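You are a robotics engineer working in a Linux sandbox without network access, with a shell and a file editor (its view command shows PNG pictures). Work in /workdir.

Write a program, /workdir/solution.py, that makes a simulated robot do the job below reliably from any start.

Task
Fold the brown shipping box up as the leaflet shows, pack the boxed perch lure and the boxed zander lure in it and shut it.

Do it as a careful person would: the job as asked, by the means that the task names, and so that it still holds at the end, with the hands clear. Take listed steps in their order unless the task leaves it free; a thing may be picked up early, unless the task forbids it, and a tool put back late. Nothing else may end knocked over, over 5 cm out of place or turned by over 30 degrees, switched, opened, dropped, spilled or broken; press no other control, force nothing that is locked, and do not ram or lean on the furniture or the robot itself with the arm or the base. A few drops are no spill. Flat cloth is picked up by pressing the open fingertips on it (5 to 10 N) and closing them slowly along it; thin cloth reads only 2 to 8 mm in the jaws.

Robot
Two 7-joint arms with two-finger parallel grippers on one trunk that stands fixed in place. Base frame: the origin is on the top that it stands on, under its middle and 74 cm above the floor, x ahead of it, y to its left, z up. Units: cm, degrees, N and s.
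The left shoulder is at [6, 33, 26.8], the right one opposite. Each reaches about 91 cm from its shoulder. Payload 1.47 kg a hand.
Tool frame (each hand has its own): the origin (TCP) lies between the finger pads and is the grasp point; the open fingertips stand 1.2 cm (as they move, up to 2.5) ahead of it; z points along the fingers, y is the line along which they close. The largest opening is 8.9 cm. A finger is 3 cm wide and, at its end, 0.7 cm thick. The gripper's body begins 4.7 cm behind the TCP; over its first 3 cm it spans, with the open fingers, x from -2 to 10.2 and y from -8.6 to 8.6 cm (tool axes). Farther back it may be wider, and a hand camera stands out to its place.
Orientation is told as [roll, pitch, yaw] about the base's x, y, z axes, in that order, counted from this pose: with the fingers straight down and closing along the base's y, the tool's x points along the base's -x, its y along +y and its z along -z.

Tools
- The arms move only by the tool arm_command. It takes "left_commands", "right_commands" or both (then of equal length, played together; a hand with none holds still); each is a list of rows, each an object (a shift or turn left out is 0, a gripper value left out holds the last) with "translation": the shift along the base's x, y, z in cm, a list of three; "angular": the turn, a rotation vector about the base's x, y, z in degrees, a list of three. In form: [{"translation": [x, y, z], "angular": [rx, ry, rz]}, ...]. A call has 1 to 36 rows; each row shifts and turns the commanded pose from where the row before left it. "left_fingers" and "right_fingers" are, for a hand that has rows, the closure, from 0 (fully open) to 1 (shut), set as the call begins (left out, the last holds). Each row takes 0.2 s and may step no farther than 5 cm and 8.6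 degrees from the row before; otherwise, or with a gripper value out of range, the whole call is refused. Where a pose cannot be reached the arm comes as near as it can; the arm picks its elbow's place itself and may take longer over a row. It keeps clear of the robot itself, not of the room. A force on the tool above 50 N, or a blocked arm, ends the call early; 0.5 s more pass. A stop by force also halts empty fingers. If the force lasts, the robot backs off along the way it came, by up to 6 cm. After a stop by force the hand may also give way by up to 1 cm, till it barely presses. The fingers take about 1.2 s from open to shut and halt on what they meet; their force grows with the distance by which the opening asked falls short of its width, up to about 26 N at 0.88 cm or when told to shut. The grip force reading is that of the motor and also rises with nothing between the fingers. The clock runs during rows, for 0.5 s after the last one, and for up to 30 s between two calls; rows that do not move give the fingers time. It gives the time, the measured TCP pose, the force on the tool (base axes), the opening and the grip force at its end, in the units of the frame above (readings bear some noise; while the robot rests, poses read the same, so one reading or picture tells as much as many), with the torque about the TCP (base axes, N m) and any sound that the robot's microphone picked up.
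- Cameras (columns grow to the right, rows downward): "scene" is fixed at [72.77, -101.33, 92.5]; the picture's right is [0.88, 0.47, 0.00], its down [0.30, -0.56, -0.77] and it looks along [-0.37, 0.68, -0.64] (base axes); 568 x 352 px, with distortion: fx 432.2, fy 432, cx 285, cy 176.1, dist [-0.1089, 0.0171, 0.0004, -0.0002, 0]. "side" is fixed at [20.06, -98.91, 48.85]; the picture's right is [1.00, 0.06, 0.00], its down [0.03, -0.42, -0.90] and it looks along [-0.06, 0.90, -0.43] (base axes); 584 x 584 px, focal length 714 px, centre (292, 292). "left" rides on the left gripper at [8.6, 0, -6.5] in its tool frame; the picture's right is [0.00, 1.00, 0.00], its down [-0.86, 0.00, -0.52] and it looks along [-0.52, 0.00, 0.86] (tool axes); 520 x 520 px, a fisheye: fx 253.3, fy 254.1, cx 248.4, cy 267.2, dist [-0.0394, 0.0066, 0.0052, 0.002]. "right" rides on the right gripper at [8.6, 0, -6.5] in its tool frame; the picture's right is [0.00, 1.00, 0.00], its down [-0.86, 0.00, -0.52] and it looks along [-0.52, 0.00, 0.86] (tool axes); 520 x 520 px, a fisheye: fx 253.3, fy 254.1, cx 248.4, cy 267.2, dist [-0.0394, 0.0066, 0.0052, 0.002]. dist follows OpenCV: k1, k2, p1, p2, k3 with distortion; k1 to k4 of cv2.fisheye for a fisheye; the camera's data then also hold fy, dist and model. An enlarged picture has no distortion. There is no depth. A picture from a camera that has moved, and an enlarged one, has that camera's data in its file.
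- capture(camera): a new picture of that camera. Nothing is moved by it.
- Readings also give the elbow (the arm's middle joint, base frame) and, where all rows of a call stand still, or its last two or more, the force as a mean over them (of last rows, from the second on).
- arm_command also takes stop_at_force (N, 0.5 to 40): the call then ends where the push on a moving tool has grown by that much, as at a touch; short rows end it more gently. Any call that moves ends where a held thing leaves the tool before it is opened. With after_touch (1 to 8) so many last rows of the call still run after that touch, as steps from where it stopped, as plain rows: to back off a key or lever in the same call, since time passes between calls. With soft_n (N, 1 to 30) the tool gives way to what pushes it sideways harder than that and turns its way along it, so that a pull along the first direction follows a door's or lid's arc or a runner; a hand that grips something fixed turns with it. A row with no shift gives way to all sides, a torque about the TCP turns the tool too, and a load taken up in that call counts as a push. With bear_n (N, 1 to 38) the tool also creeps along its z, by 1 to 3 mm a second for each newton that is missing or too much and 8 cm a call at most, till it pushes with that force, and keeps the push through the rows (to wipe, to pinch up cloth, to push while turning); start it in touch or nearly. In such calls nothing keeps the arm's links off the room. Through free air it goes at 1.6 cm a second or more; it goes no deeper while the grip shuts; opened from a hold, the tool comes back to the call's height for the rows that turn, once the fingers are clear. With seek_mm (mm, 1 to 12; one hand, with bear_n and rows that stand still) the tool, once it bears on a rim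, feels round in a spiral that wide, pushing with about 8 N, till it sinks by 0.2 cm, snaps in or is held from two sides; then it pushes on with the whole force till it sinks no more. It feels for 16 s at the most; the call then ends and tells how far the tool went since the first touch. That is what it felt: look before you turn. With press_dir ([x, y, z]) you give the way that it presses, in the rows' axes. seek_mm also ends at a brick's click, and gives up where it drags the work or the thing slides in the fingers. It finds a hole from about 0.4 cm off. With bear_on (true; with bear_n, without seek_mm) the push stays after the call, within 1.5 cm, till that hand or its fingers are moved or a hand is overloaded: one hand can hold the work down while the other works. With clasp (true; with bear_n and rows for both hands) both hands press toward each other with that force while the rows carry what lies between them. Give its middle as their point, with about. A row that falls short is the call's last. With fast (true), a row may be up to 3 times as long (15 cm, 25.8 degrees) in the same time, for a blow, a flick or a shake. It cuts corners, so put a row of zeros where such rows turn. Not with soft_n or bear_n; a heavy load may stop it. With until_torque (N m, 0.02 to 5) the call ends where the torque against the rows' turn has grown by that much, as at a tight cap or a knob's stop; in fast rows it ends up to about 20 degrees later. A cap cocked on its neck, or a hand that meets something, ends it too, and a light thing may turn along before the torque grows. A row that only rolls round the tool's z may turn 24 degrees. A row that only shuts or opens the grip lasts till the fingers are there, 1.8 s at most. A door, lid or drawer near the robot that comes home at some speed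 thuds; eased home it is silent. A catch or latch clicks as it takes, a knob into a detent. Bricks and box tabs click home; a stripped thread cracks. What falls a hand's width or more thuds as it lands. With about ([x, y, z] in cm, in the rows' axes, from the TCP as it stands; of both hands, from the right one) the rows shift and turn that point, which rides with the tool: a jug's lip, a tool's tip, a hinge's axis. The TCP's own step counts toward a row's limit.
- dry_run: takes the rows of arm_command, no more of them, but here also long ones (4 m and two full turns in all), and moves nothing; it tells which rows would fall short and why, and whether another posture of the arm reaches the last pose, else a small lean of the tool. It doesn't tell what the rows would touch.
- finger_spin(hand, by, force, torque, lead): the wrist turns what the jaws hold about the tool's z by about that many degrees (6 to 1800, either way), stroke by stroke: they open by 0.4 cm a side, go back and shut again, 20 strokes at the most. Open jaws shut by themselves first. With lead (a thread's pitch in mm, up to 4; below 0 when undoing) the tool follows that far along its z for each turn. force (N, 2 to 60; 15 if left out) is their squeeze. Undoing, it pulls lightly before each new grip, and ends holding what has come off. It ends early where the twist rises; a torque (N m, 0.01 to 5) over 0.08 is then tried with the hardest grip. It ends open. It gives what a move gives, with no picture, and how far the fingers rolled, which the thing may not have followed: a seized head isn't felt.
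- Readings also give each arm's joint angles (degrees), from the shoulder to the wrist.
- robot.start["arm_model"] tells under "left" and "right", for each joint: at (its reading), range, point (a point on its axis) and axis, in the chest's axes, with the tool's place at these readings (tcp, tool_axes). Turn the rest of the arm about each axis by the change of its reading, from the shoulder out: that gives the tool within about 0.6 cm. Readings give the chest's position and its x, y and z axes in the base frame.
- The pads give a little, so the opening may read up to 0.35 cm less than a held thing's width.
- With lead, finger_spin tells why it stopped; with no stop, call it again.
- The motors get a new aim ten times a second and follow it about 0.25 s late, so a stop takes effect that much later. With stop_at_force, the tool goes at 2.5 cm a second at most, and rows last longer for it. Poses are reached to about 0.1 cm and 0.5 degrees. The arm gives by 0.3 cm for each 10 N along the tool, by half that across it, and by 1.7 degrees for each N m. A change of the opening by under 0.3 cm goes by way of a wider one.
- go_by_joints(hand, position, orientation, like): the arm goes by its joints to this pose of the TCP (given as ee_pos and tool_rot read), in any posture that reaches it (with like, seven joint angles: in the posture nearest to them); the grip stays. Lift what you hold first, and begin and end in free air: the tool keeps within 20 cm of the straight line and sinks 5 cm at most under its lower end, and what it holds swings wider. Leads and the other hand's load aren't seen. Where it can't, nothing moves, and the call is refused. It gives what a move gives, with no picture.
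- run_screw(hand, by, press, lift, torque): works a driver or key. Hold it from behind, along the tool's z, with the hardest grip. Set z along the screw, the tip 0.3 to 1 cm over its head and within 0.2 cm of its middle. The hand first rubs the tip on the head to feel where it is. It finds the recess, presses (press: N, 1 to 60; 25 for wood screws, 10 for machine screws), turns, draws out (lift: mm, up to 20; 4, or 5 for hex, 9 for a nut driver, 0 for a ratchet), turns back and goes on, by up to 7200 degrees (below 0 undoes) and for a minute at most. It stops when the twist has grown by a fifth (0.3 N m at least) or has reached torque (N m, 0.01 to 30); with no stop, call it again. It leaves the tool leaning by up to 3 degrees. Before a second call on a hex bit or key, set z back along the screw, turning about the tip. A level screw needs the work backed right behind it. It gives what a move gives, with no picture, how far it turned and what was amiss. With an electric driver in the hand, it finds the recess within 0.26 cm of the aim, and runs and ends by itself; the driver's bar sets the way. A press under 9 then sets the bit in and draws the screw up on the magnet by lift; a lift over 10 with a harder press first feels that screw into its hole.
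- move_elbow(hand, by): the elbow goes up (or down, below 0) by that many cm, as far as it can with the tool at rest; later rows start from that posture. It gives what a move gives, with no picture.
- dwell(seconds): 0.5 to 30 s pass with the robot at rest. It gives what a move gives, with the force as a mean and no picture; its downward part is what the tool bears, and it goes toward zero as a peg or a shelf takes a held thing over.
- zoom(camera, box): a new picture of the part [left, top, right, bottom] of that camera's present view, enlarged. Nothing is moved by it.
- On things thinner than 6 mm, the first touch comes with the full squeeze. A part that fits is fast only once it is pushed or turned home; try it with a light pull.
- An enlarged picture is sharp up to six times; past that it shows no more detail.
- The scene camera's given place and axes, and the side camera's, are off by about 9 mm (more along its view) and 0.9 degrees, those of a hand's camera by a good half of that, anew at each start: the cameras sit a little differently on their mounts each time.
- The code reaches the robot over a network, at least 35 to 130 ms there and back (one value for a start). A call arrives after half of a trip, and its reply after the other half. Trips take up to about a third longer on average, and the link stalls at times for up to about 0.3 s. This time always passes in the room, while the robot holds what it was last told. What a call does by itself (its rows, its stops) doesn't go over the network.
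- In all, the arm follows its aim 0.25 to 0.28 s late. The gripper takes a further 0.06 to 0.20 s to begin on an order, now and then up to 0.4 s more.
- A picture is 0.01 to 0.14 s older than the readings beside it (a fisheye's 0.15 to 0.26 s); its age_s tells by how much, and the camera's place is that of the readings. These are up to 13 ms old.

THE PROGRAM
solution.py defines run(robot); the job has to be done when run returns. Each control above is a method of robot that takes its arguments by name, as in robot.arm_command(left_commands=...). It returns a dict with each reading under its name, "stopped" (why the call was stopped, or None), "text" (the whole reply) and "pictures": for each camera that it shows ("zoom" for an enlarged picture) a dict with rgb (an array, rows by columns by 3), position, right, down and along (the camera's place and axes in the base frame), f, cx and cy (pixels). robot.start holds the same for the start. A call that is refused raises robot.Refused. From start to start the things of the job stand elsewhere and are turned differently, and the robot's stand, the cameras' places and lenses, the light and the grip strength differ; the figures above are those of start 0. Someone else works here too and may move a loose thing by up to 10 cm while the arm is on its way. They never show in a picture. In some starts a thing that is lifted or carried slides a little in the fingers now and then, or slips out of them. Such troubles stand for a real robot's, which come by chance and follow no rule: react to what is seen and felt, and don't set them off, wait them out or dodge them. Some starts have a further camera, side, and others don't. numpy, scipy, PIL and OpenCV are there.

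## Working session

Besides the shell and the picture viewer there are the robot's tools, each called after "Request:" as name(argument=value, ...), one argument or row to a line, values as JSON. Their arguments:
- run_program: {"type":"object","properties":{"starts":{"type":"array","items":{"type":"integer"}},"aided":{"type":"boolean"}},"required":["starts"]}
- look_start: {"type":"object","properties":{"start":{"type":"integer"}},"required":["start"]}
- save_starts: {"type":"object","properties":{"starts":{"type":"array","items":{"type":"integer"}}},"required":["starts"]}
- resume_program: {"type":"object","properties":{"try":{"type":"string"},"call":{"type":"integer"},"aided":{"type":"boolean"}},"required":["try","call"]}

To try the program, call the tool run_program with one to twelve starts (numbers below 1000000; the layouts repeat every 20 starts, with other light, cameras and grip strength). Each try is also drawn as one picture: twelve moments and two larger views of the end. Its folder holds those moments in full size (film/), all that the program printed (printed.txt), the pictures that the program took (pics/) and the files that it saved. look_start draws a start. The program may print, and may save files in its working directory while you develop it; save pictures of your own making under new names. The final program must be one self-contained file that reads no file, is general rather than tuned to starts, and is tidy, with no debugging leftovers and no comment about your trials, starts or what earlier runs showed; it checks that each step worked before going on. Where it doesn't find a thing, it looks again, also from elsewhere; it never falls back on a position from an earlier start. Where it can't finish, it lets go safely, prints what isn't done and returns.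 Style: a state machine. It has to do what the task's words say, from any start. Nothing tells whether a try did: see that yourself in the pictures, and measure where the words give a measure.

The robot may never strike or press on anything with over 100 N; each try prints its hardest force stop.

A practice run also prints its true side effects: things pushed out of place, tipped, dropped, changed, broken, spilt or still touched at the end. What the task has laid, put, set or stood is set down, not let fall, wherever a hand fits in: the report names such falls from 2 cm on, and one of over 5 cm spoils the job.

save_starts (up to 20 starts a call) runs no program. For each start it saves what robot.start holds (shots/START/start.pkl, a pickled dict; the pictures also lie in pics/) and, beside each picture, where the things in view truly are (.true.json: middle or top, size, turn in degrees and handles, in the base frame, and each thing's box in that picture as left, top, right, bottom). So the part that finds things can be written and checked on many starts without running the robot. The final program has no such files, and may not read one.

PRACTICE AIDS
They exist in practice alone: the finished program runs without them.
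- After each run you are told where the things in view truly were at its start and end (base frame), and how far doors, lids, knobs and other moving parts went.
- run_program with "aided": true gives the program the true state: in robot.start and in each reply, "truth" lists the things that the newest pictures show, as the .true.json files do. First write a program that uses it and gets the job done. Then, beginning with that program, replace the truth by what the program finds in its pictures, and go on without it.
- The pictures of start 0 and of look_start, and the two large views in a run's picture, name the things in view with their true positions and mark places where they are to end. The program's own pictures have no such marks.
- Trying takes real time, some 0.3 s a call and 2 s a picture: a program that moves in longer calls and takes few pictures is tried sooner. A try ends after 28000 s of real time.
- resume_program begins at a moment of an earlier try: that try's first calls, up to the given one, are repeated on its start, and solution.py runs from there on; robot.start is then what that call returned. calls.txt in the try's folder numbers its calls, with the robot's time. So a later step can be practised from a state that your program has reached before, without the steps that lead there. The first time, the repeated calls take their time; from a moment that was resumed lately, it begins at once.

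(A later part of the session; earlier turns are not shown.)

```bash
cd /workdir; ls; wc -l dev/src/*.py
```

```text
__pycache__
dev
pics
runs
shots
solution.py
start0
tmp
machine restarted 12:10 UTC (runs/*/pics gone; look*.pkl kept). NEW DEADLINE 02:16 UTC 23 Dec
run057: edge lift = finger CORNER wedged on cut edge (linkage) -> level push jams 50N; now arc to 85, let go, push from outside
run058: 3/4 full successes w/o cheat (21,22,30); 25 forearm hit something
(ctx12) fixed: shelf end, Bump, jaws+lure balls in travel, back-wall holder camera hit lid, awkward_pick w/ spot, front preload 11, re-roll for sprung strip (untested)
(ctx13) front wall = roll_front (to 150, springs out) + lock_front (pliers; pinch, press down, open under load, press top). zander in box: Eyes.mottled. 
   146 dev/src/a_geometry.py
   250 dev/src/b_arm.py
   100 dev/src/c_room.py
   123 dev/src/d_things.py
   329 dev/src/e_sight.py
    55 dev/src/f_survey.py
   356 dev/src/g_recipes.py
   314 dev/src/h_planner.py
   391 dev/src/i_job.py
  2064 total
```

```bash
cd /workdir; cat dev/src/a*.py dev/src/b*.py
```

```text
"""Folds the brown shipping box, packs the perch and the zander lure and shuts the lid.

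Lengths are in cm, angles in degrees, forces in N; a pose is a 4 x 4 matrix.
The box's own axes: x to its right side, y to its back wall, z up, from the middle of its floor.
"""
import itertools
import math
from collections import Counter
from contextlib import suppress
from dataclasses import dataclass, field, replace
from functools import partial

import cv2
import numpy as np
from scipy import ndimage, sparse
from scipy.sparse.csgraph import dijkstra
from scipy.spatial import cKDTree
from scipy.spatial.transform import Rotation

X, Y, Z = np.eye(3)


class Setback(Exception):
    """A step did not go as planned; the job looks again and carries on from what it sees."""
    hands = ()


class OutOfReach(Setback):
    """The robot would not take one of these hands where it was sent."""
    problem = 'cannot go there'

    def __init__(self, hands):
        super().__init__(f'the {" or ".join(hands)} arm {self.problem}')
        self.hands = list(hands)


class Bump(OutOfReach):
    """An arm ran into something on its way."""
    problem = 'ran into something'


class Stuck(Exception):
    """The job cannot be finished."""


# ---------------------------------------------------------------- geometry

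def vec(*values):
    return np.array(values, float)


def dot(a, b):
    return np.einsum('...i,...i', a, b)


def length(a):
    return np.sqrt(dot(a, a))


def unit(a):
    return a / (length(a)[..., None] + 1e-12)


def cos_sin(angle):
    return np.cos(np.radians(angle)), np.sin(np.radians(angle))


def wrap(angle):
    return (angle + 180) % 360 - 180


def shift(offset):
    pose = np.tile(np.eye(4), np.shape(offset)[:-1] + (1, 1))
    pose[..., :3, 3] = offset
    return pose


def turn(axis, angle, about=None):
    """The turn(s) by `angle` round a unit axis through `about`."""
    c, s = (np.asarray(v)[..., None, None] for v in cos_sin(angle))
    k = np.zeros((4, 4))
    k[:3, :3] = np.cross(np.eye(3), axis)
    pose = np.eye(4) + s * k + (1 - c) * (k @ k)
    return pose if about is None else shift(about) @ pose @ shift(-about)


def placed(place):
    """The pose(s) of something that lies on the table at (x, y, yaw)."""
    place = np.asarray(place, float)
    return shift(place * (1, 1, 0)) @ turn(Z, place[..., 2])


def apply(pose, points):
    return points @ np.swapaxes(pose[..., :3, :3], -1, -2) + pose[..., None, :3, 3]


def position(pose):
    return pose[..., :3, 3]


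def motion(start, end):
    """The shift and the rotation vector that lead from one pose to another."""
    spin = Rotation.from_matrix(end[..., :3, :3] @ np.swapaxes(start[..., :3, :3], -1, -2))
    return position(end) - position(start), spin.as_rotvec(degrees=True)


def moved(pose, offset, spin):
    result = shift(position(pose) + offset)
    result[..., :3, :3] = Rotation.from_rotvec(spin, degrees=True).as_matrix() @ pose[..., :3, :3]
    return result


def strides(start, end, step, angle):
    """How many moves of at most `step` and `angle` it takes from some poses to others."""
    offset, spin = motion(start, end)
    return max(1, math.ceil(max(length(offset).max() / step, length(spin).max() / angle) - 1e-6))


def filled_in(way, step, angle):
    result = [way[0]]
    for start, end in zip(way, way[1:]):
        (offset, spin), n = motion(start, end), strides(start, end, step, angle)
        result += [moved(start, offset * i / n, spin * i / n) for i in range(1, n + 1)]
    return np.array(result)


def thinned(way, step, angle):
    result = [way[0]]
    for poses in way[1:-1]:
        if strides(result[-1], poses, step, angle) > 1:
            result.append(poses)
    return np.array(result + [way[-1]])


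def side_by_side(ways):
    """Several ways as one list of moments; a way that is shorter stays at its end."""
    return [np.array([way[min(i, len(way) - 1)] for way in ways]) for i in range(max(map(len, ways)))]


def block(xs, ys, zs):
    return vec(*itertools.product(xs, ys, zs))


def segment_distance(points, start, end):
    along = np.clip(dot(points - start, end - start) / dot(end - start, end - start), 0, 1)
    return length(points - start - along[..., None] * (end - start))
# ---------------------------------------------------------------- the robot's shape and reach

SIDE = {'left': 1, 'right': -1}
OTHER = {'left': 'right', 'right': 'left'}
SHOULDER = {hand: vec(6, 33 * side, 26.8) for hand, side in SIDE.items()}
LINKS = vec((0, 0, 0), (0, 0, 29.3), (5.25, 0, 0), (-7.75, 0, 34.25), (0, 0, 0), (-7.6, 0, 9.7), (0, 0, 15))
LOWEST_JOINTS = vec(-170, -110, -170, 55, -170, -90, -170)
HIGHEST_JOINTS = vec(170, 110, 170, 166, 170, 150, 170)
FINGERS_DOWN = np.diag([-1., 1, -1, 1])
WIDEST = 8.9
PAD = 1.55

# Balls that cover the left arm, whose mirror image is the right: (frame, x, y, z, radius).
# Frames 0 to 6 ride on the joints, 7 is the tool.
BALLS = vec((1, 0, 0, 0, 6.5), (1, 0, -8, 0, 5.2), (1, 0, -8, 10, 4.8), (1, 0, 0, 14, 5.8), (1, 0, 0, 26, 5.5),
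            (3, 0, 6, 0, 5.2), (3, 0, -0.5, 0, 5.2), (3, -6.5, 6.5, 8, 4.6), (3, -7.7, 0, 13, 5.5),
            (4, 0, 0, -11, 5.5), (4, 0, 3, 0, 4.5), (4, 0, -3, 0, 4.5), (5, -7.6, 0, 0, 4.5), (5, -7.6, 0, 6, 4.2),
            (7, 0, 0, -15, 4), (7, 0, 2, -11, 3.4), (7, 0, -2, -11, 3.4), (7, 0, 3, -6, 2.8), (7, 0, -3, -6, 2.8),
            (7, -4.4, 0, -10.1, 2.2), (7, 9.2, 0, -8.3, 2.4), (7, 0, 0, -2.5, 2.2), (7, 0, 0, 0.8, 1.7))
BALL_FRAME, RADIUS = BALLS[:, 0].astype(int), BALLS[:, 4]
UPPER_ARM, LOWER_ARM, WRIST_AND_HAND, HAND = slice(0, 5), slice(5, None), slice(10, None), slice(14, None)

# The parts of the robot that never move: (one end, other end, radius).
STAND = [(vec(0, 0, -5), vec(0, 0, 4), 5), (vec(-10, 0, 10), vec(5, 0, 10), 3.2), (vec(0, 0, 10), vec(0, 0, 120), 2),
         (vec(6, 33, -5), vec(6, 33, 18), 6), (vec(6, -33, -5), vec(6, -33, 18), 6)]


def tip_ahead(opening):
    """How far the fingertips stand ahead of the TCP, from the fingers' linkage."""
    angle = math.acos((opening / 2 - 0.9) / 5.5) - math.atan2(4.204, 3.547)
    return 3.547 * math.sin(angle) + 4.204 * math.cos(angle) - 2.99


def finger(point, out, lean=0, corner=0, tilt=0, opening=0):
    """The tool pose with the fingertips at `point` and the camera toward `out`.

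    The hand leans toward `out` by `lean` and is tilted round `out` by `tilt`, which leaves the lower tip at that height;
    `corner` picks the pad's edge that is at the point: -1 away from the camera, 1 toward it.
    """
    pose = np.eye(4)
    pose[:3, :3] = np.column_stack([out, np.cross(-Z, out), -Z])
    tip = vec(corner * PAD, 0, tip_ahead(opening))
    rise = (opening / 2 + 0.68) * abs(cos_sin(tilt)[1])
    return shift(point + rise * Z) @ turn(out, tilt) @ turn(np.cross(Z, out), lean) @ pose @ shift(-tip)


def arm_frames(hand, joints):
    pose, frames = shift(SHOULDER[hand]), []
    for j, link in enumerate(LINKS):
        pose = pose @ turn(Y if j % 2 else -SIDE[hand] * Z, joints[..., j])
        frames.append(pose)
        pose = pose @ shift(link)
    return np.stack(frames + [pose @ turn(Z, 180)], -3)


def tool_pose(hand, joints):
    return arm_frames(hand, joints)[..., 7, :, :]


def arm_balls(hand, joints):
    frames = arm_frames(hand, joints)[..., BALL_FRAME, :3, :]
    return dot(frames[..., :3], BALLS[:, None, 1:4] * (1, SIDE[hand], 1)) + frames[..., 3]


def jaw_balls(tool, opening):
    """The middles of balls of radius 2 that cover the open fingers and their knuckles."""
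    return apply(tool, vec(*[(0, side * (opening / 2 + out), z) for side in (1, -1) for out, z in ((0, -0.5), (2.5, -4.5))]))


def joints_for(hand, pose, swivel, wrist, shoulder=-1):
    """The joints for a tool pose, with the elbow swung inboard by `swivel`.

    `wrist` and `shoulder` (1 or -1) pick among the ways to bend these joints; wrist -1 reaches nearer.
    """
    tool_x, tool_z = pose[..., :3, 0], pose[..., :3, 2]
    swivel, wrist, shoulder = (np.asarray(value)[..., None] for value in (swivel, wrist, shoulder))
    flange = position(pose) - 24.7 * tool_z - SHOULDER[hand]
    centre = flange - wrist * 7.6 * unit(flange * (1, 1, 0))
    upper, fore = 29.77, 35.12
    c, s = cos_sin(swivel * SIDE[hand])
    for _ in range(7):
        bend = np.arccos(np.clip((dot(centre, centre) - upper ** 2 - fore ** 2) / (2 * upper * fore), -1, 1))
        elbow = bend + math.radians(22.91)
        rise = (math.radians(10.16) + np.arctan2(fore * np.sin(bend), upper + fore * np.cos(bend)))[..., None]
        line = unit(centre)
        level = unit(np.cross(Z, line))
        y4 = c * level + s * np.cross(line, level)
        up = np.cross(line, y4)
        z5 = line * np.cos(rise - elbow[..., None]) + up * np.sin(rise - elbow[..., None])
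        y6 = wrist * unit(np.cross(z5, tool_z))
        x6 = np.cross(y6, tool_z)
        before, centre = centre, flange + 7.6 * x6
    z3 = line * np.cos(rise) + up * np.sin(rise)
    y2 = shoulder * unit(np.cross(Z, z3))
    sign = -SIDE[hand]
    joints = np.degrees(np.stack([
        sign * np.arctan2(-y2[..., 0], y2[..., 1]), shoulder[..., 0] * np.arccos(np.clip(z3[..., 2], -1, 1)),
        sign * np.arctan2(-dot(y4, np.cross(y2, z3)), dot(y4, y2)), elbow,
        sign * np.arctan2(-dot(y6, np.cross(y4, z5)), dot(y6, y4)), wrist[..., 0] * np.arccos(np.clip(dot(z5, tool_z), -1, 1)),
        sign * np.arctan2(-dot(tool_x, y6), -dot(tool_x, x6))], -1))
    return np.where(length(centre - before)[..., None] < 0.5, joints, 180.)


def postures(hand, pose):
    joints = joints_for(hand, pose, *block((0, 12, 24, 36, 50, 65), (1, -1), (1, -1)).T)
    return joints[joint_room(joints) > 0]


def follow(hand, joints, poses):
    """The joints along the tool's way when the arm turns them as little as it can, for several first postures."""
    way = []
    for n, pose in enumerate(poses):
        for _ in range(0 if n and np.allclose(pose, poses[n - 1]) else 3):
            frames = arm_frames(hand, joints)
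            offset, spin = motion(frames[:, 7], pose)
            axes = np.stack([frames[:, j, :3, 1] if j % 2 else -SIDE[hand] * frames[:, j, :3, 2] for j in range(7)], 1)
            effect = np.concatenate([np.cross(axes, position(frames[:, 7:]) - position(frames[:, :7])), 20 * axes], 2)
            error = np.concatenate([offset, 20 * np.radians(spin)], 1)[..., None]
            change = effect @ np.linalg.solve(effect.transpose(0, 2, 1) @ effect + 0.5 * np.eye(6), error)
            joints = joints + np.degrees(change[..., 0])
        way.append(np.where(length(error[..., 0])[:, None] < 0.6, joints, 180.))
    return np.stack(way, 1)


def stays_level(hand, starts, ends):
    """For each start, whether the hand can carry a load from there to one of the ends; the robot will not tip a load."""
    pointing = tool_pose(hand, np.linspace(starts[:, None], np.reshape(ends, (1, -1, 7)), 7))[..., 2, 2]
    return (pointing < np.maximum(pointing[0], pointing[-1]) + 0.08).all(0).any(-1)


def joint_room(joints):
    """The room to the nearest joint limit; 3 degrees count as much as 1 cm."""
    return np.minimum(joints - LOWEST_JOINTS, HIGHEST_JOINTS - joints).min(-1) / 3


def steadiness(joints):
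    """The room to a stretched wrist or shoulder, where the arm follows a way badly."""
    return np.minimum(np.abs(joints[..., 5]) - 10, np.hypot(joints[..., 1], np.abs(joints[..., 2]) - 90) - 21) / 3


def ball_gaps(balls, others, mine=slice(None), theirs=slice(None)):
    a, b = balls[..., mine, :], others[..., theirs, :]
    squares = dot(a, a)[..., :, None] + dot(b, b)[..., None, :] - 2 * a @ np.swapaxes(b, -1, -2)
    return np.sqrt(np.abs(squares)) - RADIUS[mine, None] - RADIUS[theirs]


def stand_distance(points):
    return np.min([segment_distance(points, start, end) - radius for start, end, radius in STAND], 0)


def own_room(balls):
    """How clear an arm is of the robot's stand and of itself."""
    stand = (stand_distance(balls[..., LOWER_ARM, :]) - RADIUS[LOWER_ARM]).min(-1)
    return np.minimum(stand, ball_gaps(balls, balls, WRIST_AND_HAND, UPPER_ARM).min((-1, -2))) - 1


def mutual_room(balls, others, together):
    """How clear the arms are of each other. Hands that work `together` have ways laid out to miss each other."""
    gaps = ball_gaps(balls, others) - 1.5
    if together:
        gaps[..., HAND.start - 2:, HAND.start - 2:] = np.inf
    return gaps.min((-1, -2))


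# ---------------------------------------------------------------- driving the robot

class Hands:
    """Sends moves as poses and keeps the latest readings."""

    def __init__(self, robot):
        self.robot = robot
        self.reading = robot.start
        self.heard = ''
        self.aim = {hand: self.pose(hand) for hand in SIDE}

    def pose(self, hand):
        pose = shift(vec(*self.reading[hand + '_ee_pos']))
        pose[:3, :3] = Rotation.from_euler('xyz', self.reading[hand + '_tool_rot'], degrees=True).as_matrix()
        return pose @ FINGERS_DOWN

    def joints(self, hand):
        return vec(*self.reading[hand + '_joint angles'])

    def force(self, hand):
        return vec(*self.reading[hand + '_force'])

    def opening(self, hand):
        return float(np.clip(self.reading[hand + '_opening'], 0, WIDEST))

    def call(self, tool, **arguments):
        try:
            reply = getattr(self.robot, tool)(**arguments)
        except self.robot.Refused as refusal:
            if 'hand' in arguments:
                raise OutOfReach([arguments['hand']]) from None
            raise Setback(f'{tool} was refused: {refusal}') from None
        if 'left_ee_pos' in reply:
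            self.reading = reply
        self.heard += str(reply.get('heard') or '')
        return reply

    @staticmethod
    def rows(way):
        return [{'translation': offset.tolist(), 'angular': spin.tolist()} for offset, spin in zip(*motion(way[:-1], way[1:]))]

    def check_reach(self, ways):
        """Asks the robot whether the hands can go these ways."""
        some = {hand: way[np.linspace(0, len(way) - 1, min(len(way), 36)).astype(int)] for hand, way in ways.items()}
        reply = self.call('dry_run', **{hand + '_commands': self.rows(np.array([self.aim[hand], *way])) for hand, way in some.items()})
        short = [hand for hand in ways if f'{hand} hand would fall short' in reply['text']]
        if short:
            raise OutOfReach(short)

    def move(self, ways, step=3., angle=8., opening=None, rest=0, **options):
        """Plays the hands' lists of poses together. Returns whether a touch that was asked for ended it."""
        moments = filled_in(side_by_side([[self.aim[hand], *way] for hand, way in ways.items()]), step, angle)
        rows = {hand: self.rows(way) + [{'translation': [0, 0, 0]}] * rest for hand, way in zip(ways, moments.swapaxes(0, 1))}
        fingers = {hand + '_fingers': 1 - width / WIDEST for hand, width in (opening or {}).items()}
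        for first in range(0, max(map(len, rows.values())), 36):
            commands = {hand + '_commands': listed[first:first + 36] for hand, listed in rows.items()}
            reply = self.call('arm_command', **commands, **(fingers if first == 0 else {}), **options)
            short = 'out of reach' in reply['text']
            if short or reply['stopped']:
                self.aim.update({hand: self.pose(hand) for hand in ways})
                if short:
                    raise OutOfReach(ways)
                if 'stop_at_force' not in options or 'blocked' in reply['stopped']:
                    raise Setback(reply['stopped'])
                return True
        self.aim.update({hand: self.pose(hand) if 'bear_n' in options else way[-1] for hand, way in ways.items()})
        return False

    def open(self, widths):
        """Sets the fingers of the hands that are not that wide open already."""
        widths = {hand: width for hand, width in widths.items() if abs(width - self.opening(hand)) > 0.3}
        if widths:
            self.move({hand: [self.aim[hand]] for hand in widths}, opening=widths, rest=4)

    def jump(self, hand, joints, pose=None):
        """Goes straight by the joints; gives the reason if it is stopped."""
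        pose = tool_pose(hand, joints) if pose is None else pose
        angles = Rotation.from_matrix((pose @ FINGERS_DOWN)[:3, :3]).as_euler('xyz', degrees=True)
        reply = self.call('go_by_joints', hand=hand, position=position(pose).tolist(),
                          orientation=angles.tolist(), like=joints.tolist())
        self.aim[hand] = self.pose(hand) if reply['stopped'] else pose
        return reply['stopped']

    def wait(self, seconds):
        self.call('dwell', seconds=seconds)
        self.aim.update({hand: self.pose(hand) for hand in SIDE if length(self.force(hand)) < 2.5})
```

```bash
cd /workdir; cat dev/src/c*.py dev/src/d*.py dev/src/f*.py
```

```text
# ---------------------------------------------------------------- the room and ways through it

MAP_CORNER, MAP_SHAPE = vec(-45, -90), (125, 181)
MAP = np.stack([*np.indices(MAP_SHAPE) + MAP_CORNER[:, None, None], np.zeros(MAP_SHAPE)], -1)
TALL, LOW = 28, 3


def signed_distance(inside):
    """For each map cell, how far it lies outside the marked cells."""
    if not inside.any():
        return np.full(MAP_SHAPE, 100.)
    return np.where(inside, 0.5 - ndimage.distance_transform_edt(inside), ndimage.distance_transform_edt(~inside) - 0.5)


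def cells_at(points):
    cells = np.zeros(MAP_SHAPE, bool)
    cells[tuple(np.clip(np.round(points[:, :2] - MAP_CORNER), 0, np.subtract(MAP_SHAPE, 1)).astype(int).T)] = True
    return cells


def on_map(values, points):
    cells = np.moveaxis(points[..., :2] - MAP_CORNER, -1, 0)
    return ndimage.map_coordinates(values, cells.reshape(2, -1), order=1, mode='nearest').reshape(cells.shape[1:])


class Room:
    """Distances to the table's edge, walls and shelves, the tall, leaning leaflet, the low board with the lures, and the box."""

    def __init__(self, hands):
        self.off_table = np.full(MAP_SHAPE, -100.)
        self.tall, self.low = signed_distance(MAP[..., 0] > 49), np.full(MAP_SHAPE, 100.)
        self.leaning, self.box = np.zeros(3), None
        self.span = [max(45, np.max(side * arm_balls(hand, hands.joints(hand))[1:, 1] + RADIUS[1:] - 1)) for hand, side in SIDE.items()]
        self.enclose(*self.span)

    def enclose(self, left, right, furniture=False):
        x, y = MAP[..., 0], MAP[..., 1]
        self.walls = signed_distance((y > left) | (y < -right) | (x < -23) | furniture)

    def enter(self, box):
        self.box = box and cKDTree(apply(box.pose, box.shape.surface(box.angles, 1.5)[0]))

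    def to_box(self, points):
        return self.box.query(points)[0] if self.box else np.full(points.shape[:-1], 100.)

    def distance(self, points, picking=False):
        """How far each point is from what stands in the room; those that are `picking` may come near the board."""
        z = points[..., 2]
        tall = np.maximum(on_map(self.tall, points - z[..., None] * self.leaning), z - TALL) - 1.5
        low = np.where(picking, np.inf, np.maximum(on_map(self.low, points), z - LOW) - 0.7)
        return np.min([on_map(self.walls, points), tall, low], 0)


def straight_enough(hand, start, end):
    """Whether the robot takes this move by the joints as it is, without a way round of its own."""
    way = position(tool_pose(hand, np.linspace(start, end, 12)))
    return segment_distance(way, way[0], way[-1] + 1e-3).max() < 15 and way[:, 2].min() > min(way[[0, -1], 2]) - 3.5


def route(start, goal, clearance):
    """Joint waypoints from start to goal that keep clear, by two points on the way at most; None if there are none."""
    lacking = np.minimum(clearance(np.array([start, goal])), 0)

    def free(starts, ends):
        (starts, ends), live = np.broadcast_arrays(starts, ends), np.arange(max(len(starts), len(ends)))
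        for steps in (1, 5, 30):
            joints = starts[live] + np.linspace(1, 0, steps, endpoint=False)[:, None, None] * (ends - starts)[live]
            nearness = np.clip(1.3 - length(joints[..., None, :] - (start, goal)) / 40, 0, 1)
            live = live[(clearance(joints) > nearness @ lacking - 0.3).all((0, 2))] if len(live) else live
        return live

    if len(free(start[None], goal[None])):
        return [goal]
    random = np.random.default_rng(0)
    for spread in (8, 16, 25, 35, 50):
        vias = start + random.uniform(0, 1, (200, 1)) * (goal - start) + random.normal(0, spread, (200, 7))
        a, b = (vias[part.ravel()] for part in np.meshgrid(free(start[None], vias), free(goal[None], vias)))
        shortest = np.argsort(length(a - start) + length(b - a) + length(goal - b) + 40 * (a != b).any(1))[:200]
        for n in shortest[free(a[shortest], b[shortest])]:
            return [a[n], b[n], goal][int(np.array_equal(a[n], b[n])):]
    return None


def travel(hands, hand, waypoints, pose):
    """Takes an arm through the waypoints, as long as it takes their postures; one that runs into something backs off."""
    legs = [hands.joints(hand), *waypoints]
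    while len(legs) > 1:
        if not straight_enough(hand, legs[0], legs[1]):
            legs.insert(1, (legs[0] + legs[1]) / 2)
            continue
        start = legs.pop(0)
        stopped = hands.jump(hand, legs[0], pose if len(legs) == 1 else None)
        if stopped and ('blocked' in stopped or 'force' in stopped):
            with suppress(OutOfReach):
                hands.jump(hand, start)
            raise Bump([hand])
        if stopped:
            raise Setback(stopped)
        if length(arm_balls(hand, hands.joints(hand)) - arm_balls(hand, legs[0])).max() > 7:
            raise OutOfReach([hand])
# ---------------------------------------------------------------- the box and the lures

class Shape:
    """Flat convex panels, each given as (parent, outline) and hinged on its outline's first edge."""

    def __init__(self, panels, height, thickness):
        self.names = list(panels)
        self.parents = [self.names.index(parent or name) for name, (parent, _) in panels.items()]
        self.outlines = [vec(*[(x, y, height) for x, y in outline]) for _, outline in panels.values()]
        self.height, self.thickness = height, thickness
        self.inward = [self.inward_normals(outline) for outline in self.outlines]
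        self.rims = [self.spaced(outline, 1.5)[0] for outline in self.outlines]
        marks = [self.edge_marks(i) for i in range(len(panels))]
        self.marks, self.tangents, self.hinged = (np.concatenate(part) for part in zip(*marks))
        self.owner = np.repeat(np.arange(len(panels)), [len(part[0]) for part in marks])

    @staticmethod
    def inward_normals(outline):
        normals = unit(np.cross(Z, np.roll(outline, -1, 0) - outline))
        return normals * np.sign(dot(normals, outline.mean(0) - outline))[:, None]

    @staticmethod
    def spaced(outline, gap, phase=0.):
        """Points along an outline, with the direction and the number of their edge."""
        edges = np.roll(outline, -1, 0) - outline
        counts = np.maximum(np.round(length(edges) / gap), 1).astype(int)
        edge = np.repeat(np.arange(len(outline)), counts)
        shares = np.concatenate([(np.arange(n) + phase) / n for n in counts])
        return outline[edge] + shares[:, None] * edges[edge], unit(edges)[edge], edge

    def edge_marks(self, i):
        points, tangents, edge = self.spaced(self.outlines[i], 0.8, 0.5)
        keep = np.ones(len(points), bool)
        for child, parent in enumerate(self.parents):
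            if parent == i != child:
                keep &= segment_distance(points, *self.outlines[child][:2]) > 0.2
        return points[keep], tangents[keep], (edge[keep] == 0) & (i > 0)

    def frames(self, angles):
        """Each panel's pose, for points given as on the flat blank."""
        frames = [np.eye(4)]
        for i, name in enumerate(self.names[1:], 1):
            fold = turn(np.cross(self.inward[i][0], Z), angles[name], self.outlines[i][0]) if angles.get(name) else np.eye(4)
            frames.append(frames[self.parents[i]] @ fold)
        return np.array(frames)

    def covers(self, i, points, margin=0.):
        return (dot(points[..., None, :] - self.outlines[i], self.inward[i]) > -margin).all(-1)

    def surface(self, angles, gap=2.5):
        """Points spread over all panels, and the panel of each."""
        points, owners = [], []
        for i, frame in enumerate(self.frames(angles)):
            low, high = self.outlines[i].min(0), self.outlines[i].max(0)
            grid = block(*[np.linspace(low[k] + 0.3, high[k] - 0.3, round((high - low)[k] / gap) + 1) for k in (0, 1)], low[2:])
            points.append(apply(frame, grid[self.covers(i, grid)]))
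            owners += [i] * len(points[-1])
        return np.concatenate(points), np.array(owners)


def band(half_width, near, far):
    return [(-half_width, near), (half_width, near), (half_width, far), (-half_width, far)]


def mirrored(outline, across, along=1):
    return [(x * across, y * along) for x, y in outline]


ACROSS = {'right': 1, 'left': -1}
ALONG = {'front': -1, 'back': 1}
BLANK = Shape({
    'floor': (None, band(9.4, -6.65, 6.65)),
    **{f'{side} side': ('floor', mirrored([(9.4, -6.3), (9.4, 6.3), (15.5, 6.3), (15.5, -6.3)], u))
       for side, u in ACROSS.items()},
    **{f'{side} {end} ear': (f'{side} side', mirrored([(9.7, 6.3), (15.4, 6.3), (15.4, 10.8), (14.55, 12.25), (9.7, 12.25)], u, v))
       for side, u in ACROSS.items() for end, v in ALONG.items()},
    'front wall': ('floor', band(9.5, -6.65, -12.75)),
    'wall top': ('front wall', band(9.1, -12.75, -13.45)),
    'inner wall': ('wall top', [(-9.1, -13.45), (9.1, -13.45), (8.85, -19.45), (-8.85, -19.45)]),
    'back wall': ('floor', band(9.5, 6.65, 12.75)),
    'lid': ('back wall', band(8.97, 12.75, 25.05)),
    'flap': ('lid', [(-8.3, 25.05), (8.3, 25.05), (7.3, 30.3), (-7.3, 30.3)]),
    **{f'{side} wing': ('lid', mirrored([(8.97, 24.3), (8.97, 13.35), (10.2, 13.6), (11.5, 14.6), (12.8, 16.2), (13.7, 17.8),
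                                         (14.25, 19.5), (14.25, 22.2)], u)) for side, u in ACROSS.items()},
}, height=0.15, thickness=0.3)

# A lure lies in a clear case on a coloured card; the card is what the cameras see.
CASE = vec(14.5, 4.8, 2)
CARD = Shape({'card': (None, band(7.2, -2.35, 2.35))}, height=0.3, thickness=0)
BOARD = Shape({'board': (None, band(9.5, -13.5, 13.5))}, height=0.5, thickness=1)
BOARD_TOP = 0.9


@dataclass
class Thing:
    """Where a thing lies (x, y, yaw), on what height, how far its panels are folded, and what may hide it."""
    name: str
    shape: Shape
    place: np.ndarray = None
    level: float = 0.
    angles: dict = field(default_factory=dict)
    behind: 'Thing' = None

    @property
    def pose(self):
        return shift(self.level * Z) @ placed(self.place)

    def frames(self):
        return self.pose @ self.shape.frames(self.angles)

    def footprint(self, margin=0.):
        """The map cells under the thing."""
        return ndimage.distance_transform_edt(~cells_at(apply(self.pose, self.shape.surface(self.angles, 0.6)[0]))) <= margin

    def share_inside(self):
        """How much of a card lies within the walls of the box."""
        if self.behind is None:
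            return 0
        points = apply(np.linalg.inv(self.behind.pose) @ self.pose, block(range(-7, 8), range(-2, 3), [0]))
        return (np.abs(points[:, :2]) < (9.6, 6.8)).all(1).mean()

    def changed(self, place=None, **angles):
        return replace(self, place=self.place if place is None else place, angles={**self.angles, **angles})
# ---------------------------------------------------------------- mapping the table

def disc(radius):
    return cv2.getStructuringElement(cv2.MORPH_ELLIPSE, (2 * radius + 1,) * 2)


def hull(cells):
    result = np.zeros(MAP_SHAPE, np.uint8)
    if cells.any():
        cv2.fillConvexPoly(result, cv2.convexHull(np.argwhere(cells)[:, ::-1].astype(np.int32)), 1)
    return result > 0


def map_table(eyes, pictures, things, walled):
    """The bare table is the patch of its own colour round the robot's feet.

    The wall at one end looks much like it, and a lamp tints the other end.
    """
    outward = -walled * MAP[..., 1]
    bare = ndimage.binary_opening(eyes.evidence('table', pictures, 0, np.clip(outward / 400, 0, 0.15)) > 0.3, disc(1)) & (outward > -46)
    feet = segment_distance(MAP, SHOULDER['left'] * (1, 1, 0), SHOULDER['right'] * (1, 1, 0)) < 6
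    labels = ndimage.label(bare | feet | things)[0]
    return (labels == labels[feet][0]) & (bare | feet)


def map_leaflet(pictures, free):
    """The leaflet stands on, or hides, the largest patch of cells that the pictures show as covered with print."""
    printed = np.zeros(MAP_SHAPE, bool)
    for picture in pictures:
        lines = cv2.dilate(cv2.morphologyEx(picture.bright, cv2.MORPH_BLACKHAT, disc(3)), disc(2))
        values, shown = picture.at(lines * cv2.erode(picture.clear, disc(4), borderValue=0), MAP)
        printed |= shown & free & (values > 0.17)
    labels, count = ndimage.label(ndimage.binary_dilation(printed, disc(5)))
    sizes = np.bincount(labels[printed], minlength=count + 1)
    return ndimage.binary_dilation(hull(printed & (labels == sizes.argmax()) & (sizes.max() > 60)), np.ones((1, 7)))


def chart(room, eyes, pictures, box, board):
    """Enters the table's edge, the leaflet, the board, the wall and the shelves into the room's maps.

    The board lies at the end of the table that meets the wall. At the other end, shelves stand beside its rear half.
    """
    things, walled = box.footprint(3) | board.footprint(3), np.sign(board.place[1])
    frontward, outward = walled * MAP[..., 0], -walled * MAP[..., 1]
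    bare = map_table(eyes, pictures, things, walled)
    end = np.percentile(np.where(bare, outward, 0).max(1)[bare.any(1)], 70)
    table = hull(bare & (outward <= end))
    feet = np.min([length((MAP - shoulder)[..., :2]) for shoulder in SHOULDER.values()], 0) < 11
    room.off_table = signed_distance(table)
    middle = ndimage.binary_erosion(table, disc(2)) & (np.abs(MAP[..., 1]) < 44)
    room.tall = signed_distance(map_leaflet(pictures, middle & ~things & ~feet))
    room.low, room.leaning = signed_distance(board.footprint()), -0.42 * walled * X
    shelves = (outward > max(end - 1, 38)) & (frontward < frontward[table].max() - 43)
    wall = max(room.span[int(walled < 0)], np.max(-outward[room.low < 0]) + 4.5)
    room.enclose(*(wall, 65)[::int(walled)], shelves)
```

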